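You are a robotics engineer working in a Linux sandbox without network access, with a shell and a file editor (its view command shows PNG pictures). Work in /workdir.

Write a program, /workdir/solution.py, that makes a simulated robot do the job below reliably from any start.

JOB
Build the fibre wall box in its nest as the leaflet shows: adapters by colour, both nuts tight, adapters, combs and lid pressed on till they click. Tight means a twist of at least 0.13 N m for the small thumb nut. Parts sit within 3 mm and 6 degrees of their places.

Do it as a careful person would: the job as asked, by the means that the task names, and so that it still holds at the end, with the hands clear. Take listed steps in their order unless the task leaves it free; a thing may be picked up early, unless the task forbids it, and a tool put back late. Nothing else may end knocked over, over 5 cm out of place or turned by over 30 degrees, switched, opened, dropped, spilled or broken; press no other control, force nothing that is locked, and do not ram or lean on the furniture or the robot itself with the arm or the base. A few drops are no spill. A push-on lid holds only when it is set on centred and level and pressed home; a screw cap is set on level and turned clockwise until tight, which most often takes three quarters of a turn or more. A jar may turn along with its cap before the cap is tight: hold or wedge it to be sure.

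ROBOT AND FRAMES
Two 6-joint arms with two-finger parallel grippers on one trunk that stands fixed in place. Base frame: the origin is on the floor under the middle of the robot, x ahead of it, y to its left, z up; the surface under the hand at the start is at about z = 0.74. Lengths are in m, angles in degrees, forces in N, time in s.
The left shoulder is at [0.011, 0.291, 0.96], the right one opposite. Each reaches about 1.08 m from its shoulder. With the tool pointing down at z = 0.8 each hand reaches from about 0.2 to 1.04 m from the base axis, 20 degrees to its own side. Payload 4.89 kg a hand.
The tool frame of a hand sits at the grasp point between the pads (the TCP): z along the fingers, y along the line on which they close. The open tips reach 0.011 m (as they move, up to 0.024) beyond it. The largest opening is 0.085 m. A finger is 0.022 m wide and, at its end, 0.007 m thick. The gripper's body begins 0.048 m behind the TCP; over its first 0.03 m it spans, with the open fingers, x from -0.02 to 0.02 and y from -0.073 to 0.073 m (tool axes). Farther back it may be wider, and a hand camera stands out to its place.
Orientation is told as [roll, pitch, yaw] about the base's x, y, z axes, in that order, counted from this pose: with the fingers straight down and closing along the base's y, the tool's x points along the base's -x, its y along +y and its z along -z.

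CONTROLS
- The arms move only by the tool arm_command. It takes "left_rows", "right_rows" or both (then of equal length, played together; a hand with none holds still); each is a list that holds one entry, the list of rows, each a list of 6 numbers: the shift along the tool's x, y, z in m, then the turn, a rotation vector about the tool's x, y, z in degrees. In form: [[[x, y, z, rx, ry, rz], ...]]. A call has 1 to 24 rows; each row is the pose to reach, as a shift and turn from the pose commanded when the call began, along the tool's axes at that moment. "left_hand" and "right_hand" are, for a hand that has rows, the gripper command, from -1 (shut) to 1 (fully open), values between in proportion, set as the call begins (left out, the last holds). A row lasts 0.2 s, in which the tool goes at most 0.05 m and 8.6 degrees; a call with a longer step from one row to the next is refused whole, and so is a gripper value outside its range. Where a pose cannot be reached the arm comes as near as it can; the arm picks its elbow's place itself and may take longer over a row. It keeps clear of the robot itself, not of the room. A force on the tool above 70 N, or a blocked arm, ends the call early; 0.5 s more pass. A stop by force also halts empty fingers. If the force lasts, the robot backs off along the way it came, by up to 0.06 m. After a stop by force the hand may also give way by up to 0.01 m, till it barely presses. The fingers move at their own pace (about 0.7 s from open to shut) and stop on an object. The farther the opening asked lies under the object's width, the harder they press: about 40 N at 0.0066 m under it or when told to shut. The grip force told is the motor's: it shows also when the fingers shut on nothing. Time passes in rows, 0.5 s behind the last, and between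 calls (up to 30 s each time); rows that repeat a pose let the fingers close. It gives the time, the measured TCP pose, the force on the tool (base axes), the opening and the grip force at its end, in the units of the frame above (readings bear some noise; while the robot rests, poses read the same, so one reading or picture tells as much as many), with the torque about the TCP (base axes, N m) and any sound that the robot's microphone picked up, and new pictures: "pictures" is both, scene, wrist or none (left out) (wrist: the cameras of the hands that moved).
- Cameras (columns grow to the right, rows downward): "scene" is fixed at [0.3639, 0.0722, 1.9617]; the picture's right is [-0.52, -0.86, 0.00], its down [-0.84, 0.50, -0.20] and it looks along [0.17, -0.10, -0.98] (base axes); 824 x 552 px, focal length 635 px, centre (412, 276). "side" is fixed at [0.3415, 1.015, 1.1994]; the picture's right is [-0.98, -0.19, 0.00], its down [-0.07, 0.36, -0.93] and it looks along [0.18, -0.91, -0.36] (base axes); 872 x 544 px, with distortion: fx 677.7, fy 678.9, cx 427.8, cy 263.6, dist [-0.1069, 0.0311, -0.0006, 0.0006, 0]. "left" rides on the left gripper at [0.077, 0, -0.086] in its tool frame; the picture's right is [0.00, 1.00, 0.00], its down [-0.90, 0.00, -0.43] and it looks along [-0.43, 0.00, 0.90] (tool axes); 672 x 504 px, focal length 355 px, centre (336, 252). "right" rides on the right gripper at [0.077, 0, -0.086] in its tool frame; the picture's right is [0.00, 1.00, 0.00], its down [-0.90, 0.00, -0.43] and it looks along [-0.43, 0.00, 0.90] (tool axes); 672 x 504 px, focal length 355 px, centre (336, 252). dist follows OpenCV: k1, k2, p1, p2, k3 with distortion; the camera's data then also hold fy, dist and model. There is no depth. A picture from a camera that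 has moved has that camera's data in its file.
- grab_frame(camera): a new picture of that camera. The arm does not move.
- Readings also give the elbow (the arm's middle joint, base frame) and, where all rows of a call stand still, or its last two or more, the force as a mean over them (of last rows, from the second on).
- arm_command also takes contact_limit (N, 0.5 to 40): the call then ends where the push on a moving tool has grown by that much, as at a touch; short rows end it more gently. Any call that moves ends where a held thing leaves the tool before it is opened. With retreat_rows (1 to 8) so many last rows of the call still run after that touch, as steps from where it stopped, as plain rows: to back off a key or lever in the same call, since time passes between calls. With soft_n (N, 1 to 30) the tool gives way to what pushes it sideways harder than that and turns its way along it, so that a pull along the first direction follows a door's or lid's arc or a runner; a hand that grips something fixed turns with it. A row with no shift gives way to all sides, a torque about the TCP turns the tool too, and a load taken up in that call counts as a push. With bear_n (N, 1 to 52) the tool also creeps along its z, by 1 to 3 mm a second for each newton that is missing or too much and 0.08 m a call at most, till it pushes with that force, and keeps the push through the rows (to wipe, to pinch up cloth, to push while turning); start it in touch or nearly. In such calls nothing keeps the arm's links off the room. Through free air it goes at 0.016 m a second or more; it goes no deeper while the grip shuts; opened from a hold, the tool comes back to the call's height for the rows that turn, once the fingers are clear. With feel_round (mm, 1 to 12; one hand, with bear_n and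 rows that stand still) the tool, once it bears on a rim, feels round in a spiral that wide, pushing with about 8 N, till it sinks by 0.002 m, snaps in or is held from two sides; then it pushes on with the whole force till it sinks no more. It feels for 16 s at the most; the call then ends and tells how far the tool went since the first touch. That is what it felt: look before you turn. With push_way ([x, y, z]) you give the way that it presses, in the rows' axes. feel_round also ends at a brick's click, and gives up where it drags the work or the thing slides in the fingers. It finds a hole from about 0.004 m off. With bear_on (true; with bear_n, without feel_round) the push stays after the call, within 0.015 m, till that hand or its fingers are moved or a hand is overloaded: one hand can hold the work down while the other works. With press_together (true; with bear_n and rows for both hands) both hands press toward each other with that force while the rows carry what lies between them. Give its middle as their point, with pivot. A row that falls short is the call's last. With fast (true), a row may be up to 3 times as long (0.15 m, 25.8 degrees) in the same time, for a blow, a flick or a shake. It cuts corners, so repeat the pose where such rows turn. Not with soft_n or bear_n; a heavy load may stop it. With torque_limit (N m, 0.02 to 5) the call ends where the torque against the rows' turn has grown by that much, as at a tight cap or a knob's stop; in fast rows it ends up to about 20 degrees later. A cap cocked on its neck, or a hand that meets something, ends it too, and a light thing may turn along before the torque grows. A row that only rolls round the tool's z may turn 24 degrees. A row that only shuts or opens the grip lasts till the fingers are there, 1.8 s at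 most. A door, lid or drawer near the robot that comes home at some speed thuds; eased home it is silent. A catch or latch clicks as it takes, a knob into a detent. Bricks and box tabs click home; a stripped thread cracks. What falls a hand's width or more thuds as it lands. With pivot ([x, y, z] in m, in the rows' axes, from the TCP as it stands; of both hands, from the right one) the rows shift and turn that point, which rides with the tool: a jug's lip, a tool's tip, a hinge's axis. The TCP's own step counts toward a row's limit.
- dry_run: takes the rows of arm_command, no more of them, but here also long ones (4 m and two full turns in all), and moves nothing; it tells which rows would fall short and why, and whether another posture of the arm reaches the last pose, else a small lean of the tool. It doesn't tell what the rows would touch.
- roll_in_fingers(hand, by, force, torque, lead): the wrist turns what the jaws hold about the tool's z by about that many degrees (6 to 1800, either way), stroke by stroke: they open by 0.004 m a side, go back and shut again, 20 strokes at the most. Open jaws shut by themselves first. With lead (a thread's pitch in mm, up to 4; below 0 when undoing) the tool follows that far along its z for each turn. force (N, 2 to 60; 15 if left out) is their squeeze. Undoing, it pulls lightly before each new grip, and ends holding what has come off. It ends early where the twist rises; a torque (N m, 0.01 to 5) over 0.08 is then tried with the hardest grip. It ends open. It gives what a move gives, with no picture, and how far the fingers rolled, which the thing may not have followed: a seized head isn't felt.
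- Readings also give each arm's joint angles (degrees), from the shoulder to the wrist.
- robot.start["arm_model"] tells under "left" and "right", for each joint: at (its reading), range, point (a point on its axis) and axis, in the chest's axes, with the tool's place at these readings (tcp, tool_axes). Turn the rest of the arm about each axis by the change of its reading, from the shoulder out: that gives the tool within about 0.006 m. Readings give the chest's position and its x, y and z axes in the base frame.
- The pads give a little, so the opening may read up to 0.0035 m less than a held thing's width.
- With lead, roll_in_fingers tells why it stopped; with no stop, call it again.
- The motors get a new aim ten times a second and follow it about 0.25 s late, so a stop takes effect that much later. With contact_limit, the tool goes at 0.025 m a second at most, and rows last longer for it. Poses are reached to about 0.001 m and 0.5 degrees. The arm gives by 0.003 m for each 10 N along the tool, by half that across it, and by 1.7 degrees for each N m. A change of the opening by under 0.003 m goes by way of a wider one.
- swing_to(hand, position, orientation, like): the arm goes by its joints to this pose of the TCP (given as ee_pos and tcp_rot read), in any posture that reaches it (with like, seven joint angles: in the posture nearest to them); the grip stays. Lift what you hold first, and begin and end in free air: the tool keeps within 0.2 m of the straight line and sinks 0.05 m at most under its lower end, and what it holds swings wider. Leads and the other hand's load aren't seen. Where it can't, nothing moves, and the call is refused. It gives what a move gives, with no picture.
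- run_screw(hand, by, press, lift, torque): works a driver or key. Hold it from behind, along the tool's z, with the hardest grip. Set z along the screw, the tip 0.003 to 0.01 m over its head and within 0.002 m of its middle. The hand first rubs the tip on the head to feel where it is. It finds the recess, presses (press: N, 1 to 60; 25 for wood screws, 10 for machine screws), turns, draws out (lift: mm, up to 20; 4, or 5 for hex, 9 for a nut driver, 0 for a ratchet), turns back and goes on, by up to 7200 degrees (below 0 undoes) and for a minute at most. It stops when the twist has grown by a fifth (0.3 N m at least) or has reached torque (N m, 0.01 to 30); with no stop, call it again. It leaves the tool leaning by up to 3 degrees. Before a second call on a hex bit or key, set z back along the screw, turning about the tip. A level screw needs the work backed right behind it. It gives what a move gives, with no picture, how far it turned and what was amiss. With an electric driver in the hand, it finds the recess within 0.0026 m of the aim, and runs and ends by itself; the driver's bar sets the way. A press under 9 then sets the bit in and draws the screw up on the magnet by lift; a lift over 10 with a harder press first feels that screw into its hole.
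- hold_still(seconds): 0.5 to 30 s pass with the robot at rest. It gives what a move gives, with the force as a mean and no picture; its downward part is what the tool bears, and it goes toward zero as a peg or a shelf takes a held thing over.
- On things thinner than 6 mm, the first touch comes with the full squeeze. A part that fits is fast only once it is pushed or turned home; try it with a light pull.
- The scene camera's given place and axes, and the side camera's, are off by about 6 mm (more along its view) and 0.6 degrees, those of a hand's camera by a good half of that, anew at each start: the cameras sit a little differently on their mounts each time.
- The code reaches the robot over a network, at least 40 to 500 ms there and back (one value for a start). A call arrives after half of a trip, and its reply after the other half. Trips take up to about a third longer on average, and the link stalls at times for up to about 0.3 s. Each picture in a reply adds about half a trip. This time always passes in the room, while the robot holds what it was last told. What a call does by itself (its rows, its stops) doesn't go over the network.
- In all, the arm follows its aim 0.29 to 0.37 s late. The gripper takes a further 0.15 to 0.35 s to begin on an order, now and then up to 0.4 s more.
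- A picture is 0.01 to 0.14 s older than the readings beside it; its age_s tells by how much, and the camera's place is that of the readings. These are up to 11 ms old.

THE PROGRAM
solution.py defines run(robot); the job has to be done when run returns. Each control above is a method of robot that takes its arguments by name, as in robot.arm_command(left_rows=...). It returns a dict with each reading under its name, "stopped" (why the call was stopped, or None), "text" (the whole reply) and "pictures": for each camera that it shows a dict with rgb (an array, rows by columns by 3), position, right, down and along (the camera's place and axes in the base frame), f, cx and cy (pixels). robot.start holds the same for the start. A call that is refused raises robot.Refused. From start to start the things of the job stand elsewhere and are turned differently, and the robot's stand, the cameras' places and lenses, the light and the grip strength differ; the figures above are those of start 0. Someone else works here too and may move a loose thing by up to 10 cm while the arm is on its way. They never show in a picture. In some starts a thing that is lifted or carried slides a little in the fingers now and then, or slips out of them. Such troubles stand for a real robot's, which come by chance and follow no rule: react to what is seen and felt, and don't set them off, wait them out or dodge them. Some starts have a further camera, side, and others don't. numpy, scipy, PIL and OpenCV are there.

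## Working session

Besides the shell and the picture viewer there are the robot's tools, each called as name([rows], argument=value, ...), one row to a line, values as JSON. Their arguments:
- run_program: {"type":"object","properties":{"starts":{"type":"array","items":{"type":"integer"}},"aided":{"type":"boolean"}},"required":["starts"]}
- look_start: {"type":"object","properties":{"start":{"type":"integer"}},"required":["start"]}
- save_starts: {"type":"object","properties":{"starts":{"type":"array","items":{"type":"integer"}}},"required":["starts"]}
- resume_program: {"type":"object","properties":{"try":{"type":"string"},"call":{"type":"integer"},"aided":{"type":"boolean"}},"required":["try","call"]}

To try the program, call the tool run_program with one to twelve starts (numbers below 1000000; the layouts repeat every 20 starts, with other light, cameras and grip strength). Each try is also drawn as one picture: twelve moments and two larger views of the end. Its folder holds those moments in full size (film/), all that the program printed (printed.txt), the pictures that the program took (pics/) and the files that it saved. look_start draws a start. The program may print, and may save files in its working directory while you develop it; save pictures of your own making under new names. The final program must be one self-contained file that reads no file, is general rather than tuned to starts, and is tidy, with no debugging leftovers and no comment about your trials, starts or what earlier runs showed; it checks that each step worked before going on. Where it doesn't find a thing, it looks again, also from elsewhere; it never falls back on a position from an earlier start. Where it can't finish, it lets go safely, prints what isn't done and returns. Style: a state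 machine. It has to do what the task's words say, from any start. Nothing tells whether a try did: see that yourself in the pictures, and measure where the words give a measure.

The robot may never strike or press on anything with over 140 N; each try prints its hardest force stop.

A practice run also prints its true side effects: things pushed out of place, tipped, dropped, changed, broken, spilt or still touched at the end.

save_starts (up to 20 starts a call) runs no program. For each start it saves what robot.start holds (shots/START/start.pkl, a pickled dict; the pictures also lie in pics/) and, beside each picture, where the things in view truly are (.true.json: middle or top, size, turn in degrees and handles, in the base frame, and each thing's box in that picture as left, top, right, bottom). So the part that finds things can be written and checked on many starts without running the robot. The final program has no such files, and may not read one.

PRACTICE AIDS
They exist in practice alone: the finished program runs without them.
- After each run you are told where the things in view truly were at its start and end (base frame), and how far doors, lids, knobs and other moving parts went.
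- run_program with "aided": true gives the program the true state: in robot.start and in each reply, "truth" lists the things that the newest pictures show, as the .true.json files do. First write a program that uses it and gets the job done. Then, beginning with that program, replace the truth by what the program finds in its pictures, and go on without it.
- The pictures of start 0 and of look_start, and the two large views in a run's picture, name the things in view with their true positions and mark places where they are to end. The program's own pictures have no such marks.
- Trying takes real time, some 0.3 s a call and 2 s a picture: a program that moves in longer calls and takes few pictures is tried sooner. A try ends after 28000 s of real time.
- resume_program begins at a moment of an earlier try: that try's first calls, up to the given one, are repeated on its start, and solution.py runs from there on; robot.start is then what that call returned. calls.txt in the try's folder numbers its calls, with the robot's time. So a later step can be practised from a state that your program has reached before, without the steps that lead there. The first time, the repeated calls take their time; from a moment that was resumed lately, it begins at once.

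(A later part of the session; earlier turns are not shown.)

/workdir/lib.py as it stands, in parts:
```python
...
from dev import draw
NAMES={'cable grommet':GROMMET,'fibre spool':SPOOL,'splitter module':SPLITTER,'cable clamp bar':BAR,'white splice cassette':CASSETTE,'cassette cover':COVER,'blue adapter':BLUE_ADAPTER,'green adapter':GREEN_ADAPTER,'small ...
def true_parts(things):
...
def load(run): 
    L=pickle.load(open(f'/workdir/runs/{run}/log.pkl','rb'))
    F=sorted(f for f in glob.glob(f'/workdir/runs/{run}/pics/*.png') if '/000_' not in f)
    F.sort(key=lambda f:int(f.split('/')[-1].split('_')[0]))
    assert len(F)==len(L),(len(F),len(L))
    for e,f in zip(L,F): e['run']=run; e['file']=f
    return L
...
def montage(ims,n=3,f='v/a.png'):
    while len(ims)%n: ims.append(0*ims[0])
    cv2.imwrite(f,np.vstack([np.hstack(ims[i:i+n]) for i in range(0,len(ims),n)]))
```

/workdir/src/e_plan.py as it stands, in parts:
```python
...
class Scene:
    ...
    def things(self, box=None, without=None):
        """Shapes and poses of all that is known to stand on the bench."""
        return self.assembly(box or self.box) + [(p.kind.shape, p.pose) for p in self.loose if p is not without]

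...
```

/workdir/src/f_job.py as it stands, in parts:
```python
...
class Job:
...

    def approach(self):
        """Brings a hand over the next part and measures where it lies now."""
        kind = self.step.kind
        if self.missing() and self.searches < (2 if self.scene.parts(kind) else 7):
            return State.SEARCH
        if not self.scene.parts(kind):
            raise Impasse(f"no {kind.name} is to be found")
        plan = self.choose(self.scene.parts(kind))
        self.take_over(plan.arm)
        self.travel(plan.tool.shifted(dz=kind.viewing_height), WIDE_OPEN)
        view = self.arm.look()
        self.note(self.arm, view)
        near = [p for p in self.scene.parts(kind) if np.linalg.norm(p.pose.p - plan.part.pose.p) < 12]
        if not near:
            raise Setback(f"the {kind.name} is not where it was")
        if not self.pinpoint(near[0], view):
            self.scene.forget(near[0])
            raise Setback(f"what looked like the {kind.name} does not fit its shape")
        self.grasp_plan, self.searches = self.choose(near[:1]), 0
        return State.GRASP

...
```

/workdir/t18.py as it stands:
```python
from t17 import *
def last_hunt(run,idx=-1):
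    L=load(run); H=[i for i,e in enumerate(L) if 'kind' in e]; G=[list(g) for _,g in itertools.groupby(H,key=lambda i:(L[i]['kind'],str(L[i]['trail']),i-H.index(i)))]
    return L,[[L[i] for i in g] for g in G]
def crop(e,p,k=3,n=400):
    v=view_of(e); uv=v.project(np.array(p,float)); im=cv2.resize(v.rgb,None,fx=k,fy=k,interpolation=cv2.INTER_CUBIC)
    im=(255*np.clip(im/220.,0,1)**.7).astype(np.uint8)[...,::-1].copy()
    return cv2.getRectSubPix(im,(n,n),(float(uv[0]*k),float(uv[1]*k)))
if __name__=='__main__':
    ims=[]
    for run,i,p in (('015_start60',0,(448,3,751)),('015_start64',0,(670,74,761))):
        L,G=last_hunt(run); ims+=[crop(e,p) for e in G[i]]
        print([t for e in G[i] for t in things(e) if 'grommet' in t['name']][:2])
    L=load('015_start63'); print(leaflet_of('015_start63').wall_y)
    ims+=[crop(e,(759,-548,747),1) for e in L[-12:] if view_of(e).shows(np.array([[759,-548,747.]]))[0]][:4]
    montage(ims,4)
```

View /workdir/v/a.png

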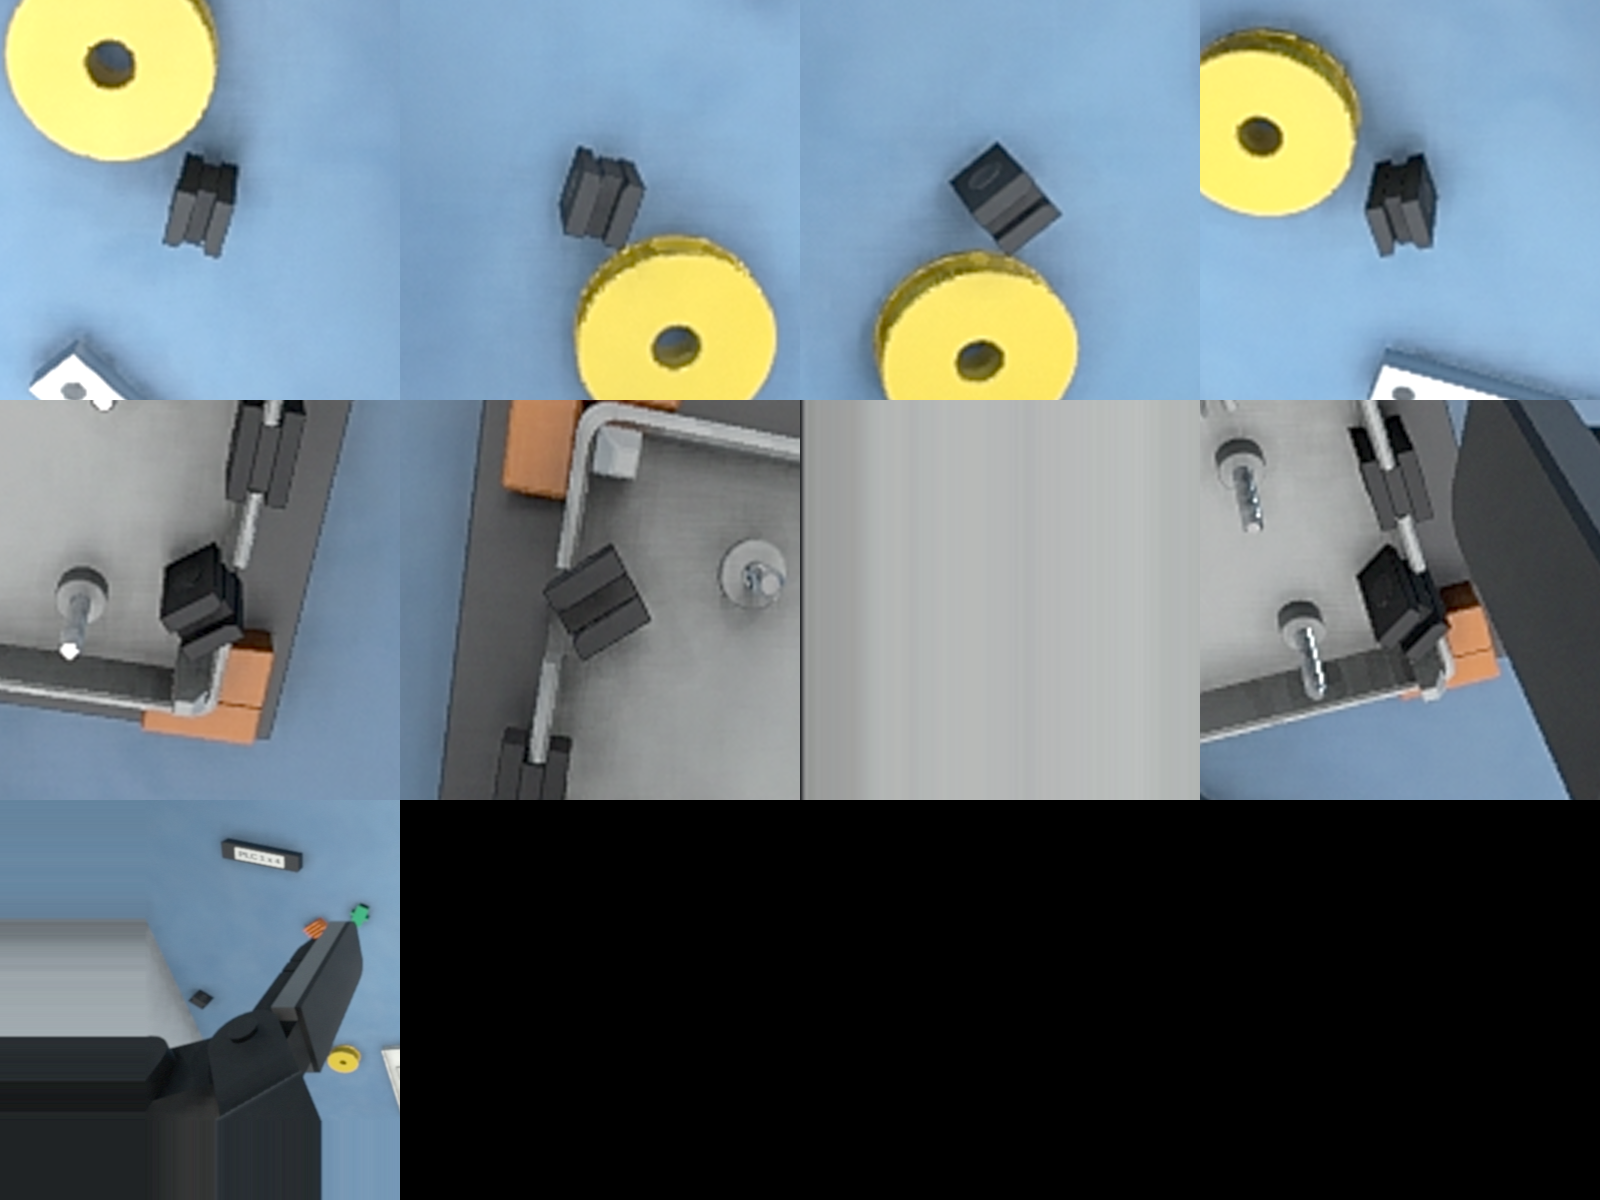

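```bash
cd /workdir && python3 - <<'E'
from t18 import *
ims=[]
for run,tag,nm in (('015_start61','blue adapter','blue adapter'),('015_start65','green adapter','green adapter'),('015_start67','green adapter','green adapter'),('015_start62','thumb nut','small thumb nut')):
    L=load(run); seen={}
    for e in L:
        if not e['tag'].startswith('approach '+tag): continue
        ts=[t for t in things(e) if t['name']==nm]
        if not ts: continue
        t=min(ts,key=lambda t:np.linalg.norm(np.array(t['centre'][:2])*1000-e['tool'][0][:2]))
        key=round(t['tilt']/90)
        if key in seen or key==1 or t['centre'][2]>.75: continue
        seen[key]=1; im=crop(e,np.array(t['centre'])*1000,5,450); cv2.putText(im,f"{run[-2:]} tilt {t['tilt']}",(5,20),0,.7,(0,0,255),2); ims.append(im)
montage(ims,4)
E
sed -n '/SCREW thumb nut 2/,$p' runs/015_start62/dev.txt | grep "n12\|n1[0-9]\|tighten" | cut -c1-170 | head -50
```

```text
   #415 t1188 l n12 p[746.8 132.7 792.1] d[-0.6 -0.5  0.1] a147.7 F[-0.4  0.   0.2] T0.01 w18.0 g13   
   #417 t1193 l n12 p[746.5 133.2 791.3] d[-0.9  0.  -0.7] a122.2 F[-0.6 -0.1  0.6] T-0.02 w22.9 g0   
   #419 t1198 l n12 p[746.8 133.1 791.1] d[-0.6 -0.1 -0.9] a147.7 F[-0.6 -0.1  0.3] T0.01 w18.1 g12   
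   #421 t1203 l n12 p[746.7 133.4 791.2] d[-0.7  0.2 -0.8] a122.3 F[-0.2  0.  -0.5] T0.00 w23.3 g0   
   #423 t1208 l n12 p[746.8 133.5 790.9] d[-0.6  0.3 -1.1] a147.6 F[-0.6 -0.2  0.3] T0.00 w18.1 g12   
   #425 t1213 l n12 p[746.8 133.3 791. ] d[-0.6  0.1 -1. ] a122.2 F[-0.6 -0.5 -0.1] T0.01 w23.2 g0   
   #427 t1218 l n12 p[746.3 132.8 791. ] d[-1.1 -0.4 -1. ] a147.6 F[0.  1.2 0. ] T0.00 w17.8 g12   
   #429 t1223 l n12 p[747.  133.2 791.1] d[-0.4  0.  -0.9] a122.2 F[ 0.5  0.2 -0.4] T0.03 w23.1 g0   
   #431 t1228 l n12 p[746.3 133.8 791.3] d[-1.1  0.6 -0.7] a147.7 F[0.3 0.9 1.4] T-0.01 w17.8 g12   
   #433 t1233 l n12 p[746.9 133.  791.5] d[-0.5 -0.2 -0.5] a122.3 F[-0.4  0.3  0.3] T0.02 w23.2 g0   
   #435 t1238 l n12 p[746.6 133.3 790.8] d[-0.8  0.1 -1.2] a147.7 F[0.4 0.4 0.3] T0.00 w17.5 g11   
   #437 t1243 l n12 p[746.5 133.2 791. ] d[-0.9  0.  -1. ] a122.3 F[-0.3 -0.5  0.2] T0.04 w23.0 g0   
   #439 t1248 l n12 p[746.5 133.1 790.8] d[-0.9 -0.1 -1.2] a147.5 F[-0.3 -0.5 -0.8] T-0.01 w17.4 g12   
   #441 t1252 l n12 p[746.8 133.4 791. ] d[-0.6  0.2 -1. ] a122.3 F[-0.4  0.3  0. ] T0.00 w23.1 g0   
   #443 t1257 l n12 p[746.3 132.6 790.8] d[-1.1 -0.6 -1.2] a147.6 F[-0.6  0.7  0.3] T-0.01 w17.5 g12   
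   #445 t1262 l n12 p[746.9 133.4 791.1] d[-0.5  0.2 -0.9] a122.3 F[-0.5 -0.2  0.5] T0.01 w22.9 g0   
   #447 t1267 l n12 p[746.8 133.2 791.1] d[-0.6  0.  -0.9] a147.8 F[-0.5  0.2  0. ] T0.01 w17.7 g12   
   #449 t1272 l n12 p[746.9 133.3 791.3] d[-0.5  0.1 -0.7] a122.4 F[ 0.1 -0.1  0.9] T-0.01 w22.6 g0   
   #451 t1276 l n12 p[746.5 132.5 791.9] d[-0.9 -0.7 -0.1] a147.6 F[1.  0.2 0.2] T0.00 w17.0 g12   
   #453 t1281 l n12 p[746.9 133.1 790.3] d[-0.5 -0.1 -1.7] a122.3 F[ 0.5 -0.9  0.6] T0.07 w22.7 g0   
   #455 t1286 l n12 p[746.5 133.1 791.2] d[-0.9 -0.1 -0.8] a147.6 F[ 0.2 -0.6 -0.3] T0.01 w17.3 g12   
   #458 t1320 tighten 0.18 False None 360.0 None [746.1 133.1 791.4]
   #461 t1354 tighten 0.17 False None 360.0 None [747.4 133.8 793.1]
   #464 t1388 tighten 0.16 False None 360.0 None [747.8 133.  791. ]
   #467 t1420 tighten 0.15 False None 360.0 None [746.8 133.3 792.7]
   #470 t1454 tighten 0.14 False None 360.0 None [747.1 133.4 792.4]
   #473 t1461 l n13 p[ 438.7  430.3 1020.5] d[-1.3  0.3  0.5] a0.3 F[-0.6 -0.1  0.3] T0.04 w85.2 g0 85.2  
```

View /workdir/v/a.png

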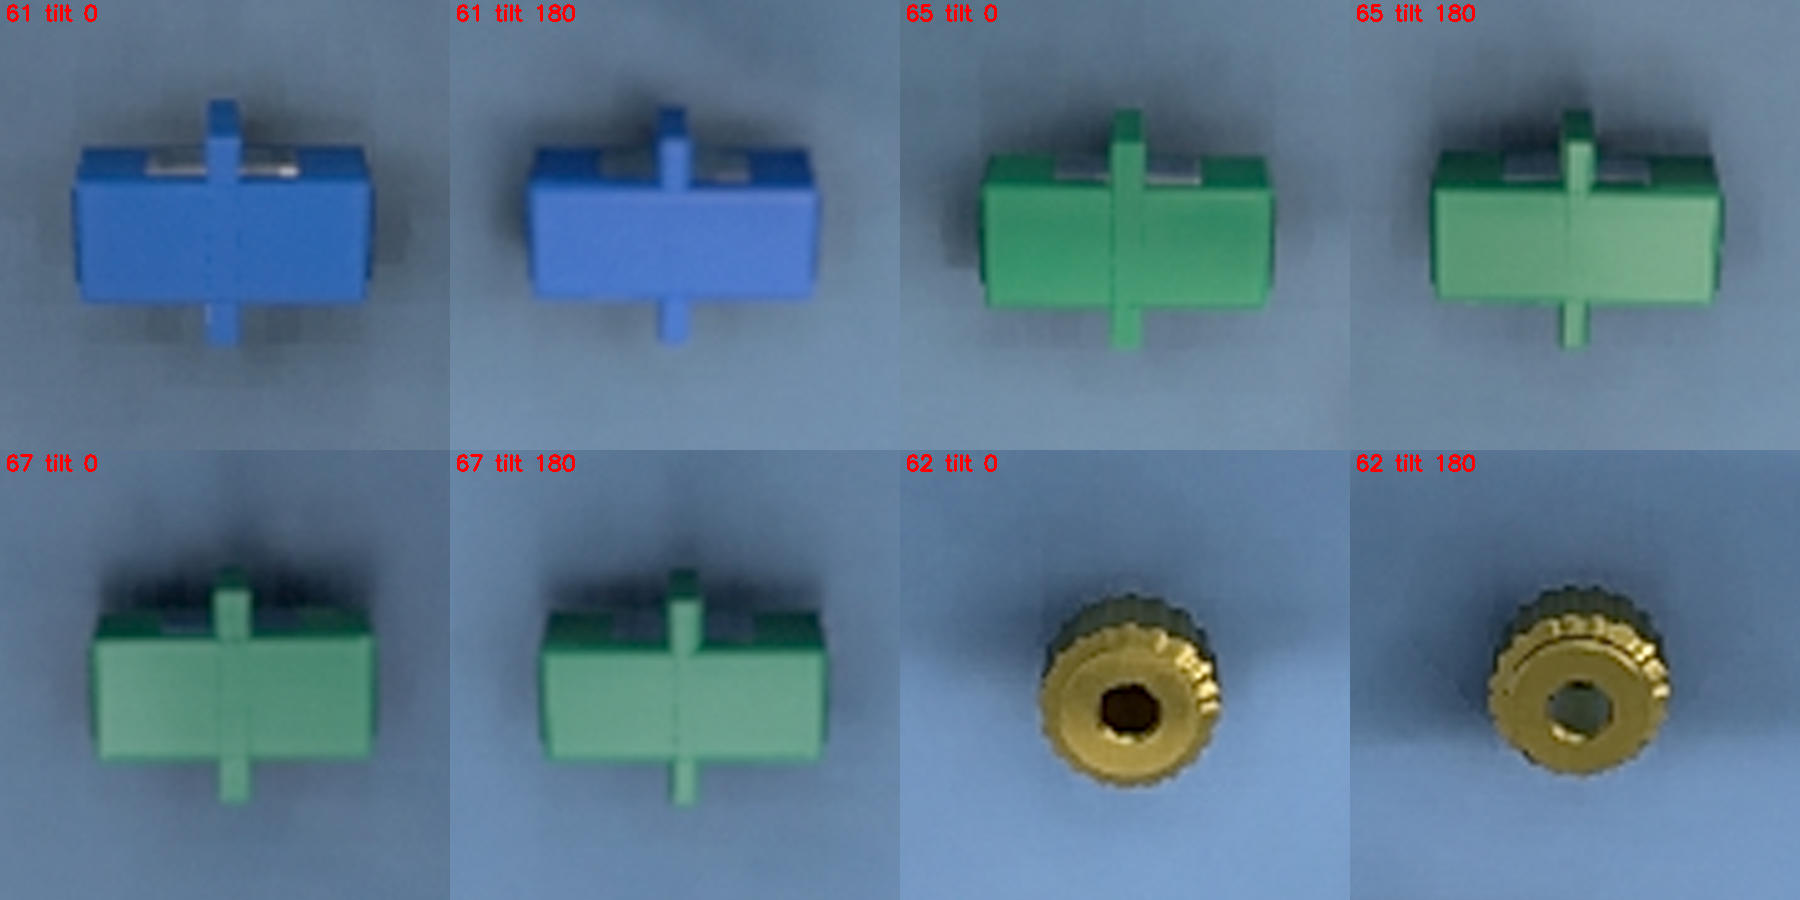

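```bash
cd /workdir && ls -la . src ex && wc -l src/*.py && cat mk.sh
```

```text
.:
total 280
drwxr-xr-x  9 agent agent  4096 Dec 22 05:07 .
drwxr-xr-x 22 root  root   4096 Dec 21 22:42 ..
-rw-r--r--  1 agent agent  1999 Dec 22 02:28 an.py
-rw-r--r--  1 agent agent  2149 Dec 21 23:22 ba0.py
-rw-r--r--  1 agent agent  1501 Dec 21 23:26 boxP.pkl
-rw-r--r--  1 agent agent  1501 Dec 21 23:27 boxP2.pkl
-rw-r--r--  1 agent agent  1419 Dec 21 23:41 colstat.py
-rw-r--r--  1 agent agent  1192 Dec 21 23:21 crops.py
-rw-r--r--  1 agent agent   734 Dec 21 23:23 dev.py
drwxr-xr-x  2 agent agent  4096 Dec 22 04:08 ex
-rw-r--r--  1 agent agent   896 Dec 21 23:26 fit2.py
-rw-r--r--  1 agent agent  3208 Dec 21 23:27 fit3.py
-rw-r--r--  1 agent agent  4342 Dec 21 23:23 fitmodel.py
-rw-r--r--  1 agent agent  2094 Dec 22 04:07 lib.py
-rwxr-xr-x  1 agent agent   256 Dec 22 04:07 mk.sh
-rw-r--r--  1 agent agent  1091 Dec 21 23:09 ortho.py
drwxr-xr-x  2 agent agent  4096 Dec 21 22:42 pics
-rw-r--r--  1 agent agent  1626 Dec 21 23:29 reach.py
drwxr-xr-x 68 agent agent  4096 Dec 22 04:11 runs
-rw-r--r--  1 agent agent   568 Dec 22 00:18 sh.py
drwxr-xr-x 42 agent agent  4096 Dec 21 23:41 shots
-rwxr-xr-x  1 agent agent   175 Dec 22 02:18 show.sh
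-rw-r--r--  1 agent agent 90536 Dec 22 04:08 solution.py
drwxr-xr-x  2 agent agent  4096 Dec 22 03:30 src
drwxr-xr-x  3 agent agent  4096 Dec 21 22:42 start0
-rw-r--r--  1 agent agent   534 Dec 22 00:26 t1.py
-rw-r--r--  1 agent agent  1081 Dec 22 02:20 t10.py
-rw-r--r--  1 agent agent  1449 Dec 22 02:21 t11.py
-rw-r--r--  1 agent agent  1127 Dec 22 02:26 t12.py
-rw-r--r--  1 agent agent   315 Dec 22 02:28 t13.py
-rw-r--r--  1 agent agent  1245 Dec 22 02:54 t14.py
-rw-r--r--  1 agent agent   855 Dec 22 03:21 t15.py
-rw-r--r--  1 agent agent  1764 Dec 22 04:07 t16.py
-rw-r--r--  1 agent agent  2219 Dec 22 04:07 t17.py
-rw-r--r--  1 agent agent   996 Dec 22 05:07 t18.py
-rw-r--r--  1 agent agent   528 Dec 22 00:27 t2.py
-rw-r--r--  1 agent agent  1296 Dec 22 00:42 t3.py
-rw-r--r--  1 agent agent  1305 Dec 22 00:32 t4.py
-rw-r--r--  1 agent agent   457 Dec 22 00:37 t5.py
-rw-r--r--  1 agent agent   815 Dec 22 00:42 t6.py
-rw-r--r--  1 agent agent  1680 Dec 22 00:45 t7.py
-rw-r--r--  1 agent agent   907 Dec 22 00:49 t8.py
-rw-r--r--  1 agent agent   688 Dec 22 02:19 t9.py
-rw-r--r--  1 agent agent   888 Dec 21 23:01 tri.py
drwxr-xr-x  4 agent agent  4096 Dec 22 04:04 v

ex:
total 64
drwxr-xr-x 2 agent agent 4096 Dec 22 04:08 .
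drwxr-xr-x 9 agent agent 4096 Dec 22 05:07 ..
-rw-r--r-- 1 agent agent 1571 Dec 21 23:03 base.py
-rw-r--r-- 1 agent agent 2064 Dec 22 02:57 drop.py
-rw-r--r-- 1 agent agent 1307 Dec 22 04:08 drop2.py
-rw-r--r-- 1 agent agent 1083 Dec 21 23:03 e1.py
-rw-r--r-- 1 agent agent 3047 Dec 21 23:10 e2.py
-rw-r--r-- 1 agent agent 1224 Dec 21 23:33 e3.py
-rw-r--r-- 1 agent agent 4884 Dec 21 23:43 e4.py
-rw-r--r-- 1 agent agent 6142 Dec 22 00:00 e5.py
-rw-r--r-- 1 agent agent 1251 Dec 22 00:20 e6.py
-rw-r--r-- 1 agent agent 1261 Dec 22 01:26 r1.py
-rw-r--r-- 1 agent agent 1502 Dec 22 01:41 r2.py
-rw-r--r-- 1 agent agent  311 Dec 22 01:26 rbase.py

src:
total 112
drwxr-xr-x 2 agent agent  4096 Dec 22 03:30 .
drwxr-xr-x 9 agent agent  4096 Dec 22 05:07 ..
-rw-r--r-- 1 agent agent 13999 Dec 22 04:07 a_geom.py
-rw-r--r-- 1 agent agent  7012 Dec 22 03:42 b_model.py
-rw-r--r-- 1 agent agent 10008 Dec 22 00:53 c2_find.py
-rw-r--r-- 1 agent agent  7986 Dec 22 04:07 c3_stray.py
-rw-r--r-- 1 agent agent  6472 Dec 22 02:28 c_vision.py
-rw-r--r-- 1 agent agent  8064 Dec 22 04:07 d_arm.py
-rw-r--r-- 1 agent agent 14795 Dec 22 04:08 e_plan.py
-rw-r--r-- 1 agent agent 16767 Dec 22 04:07 f_job.py
-rw-r--r-- 1 agent agent  4126 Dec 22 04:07 z_dev.py
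  312 src/a_geom.py
  153 src/b_model.py
  184 src/c2_find.py
  146 src/c3_stray.py
  134 src/c_vision.py
  187 src/d_arm.py
  297 src/e_plan.py
  385 src/f_job.py
   66 src/z_dev.py
 1864 total
#!/bin/bash
# usage: mk.sh [dev files]   (appended after the program)
cd /workdir && cat src/a_geom.py src/b_model.py src/c_vision.py src/c2_find.py src/d_arm.py src/e_plan.py src/c3_stray.py src/f_job.py "$@" > solution.py && python3 -c "import solution"
```

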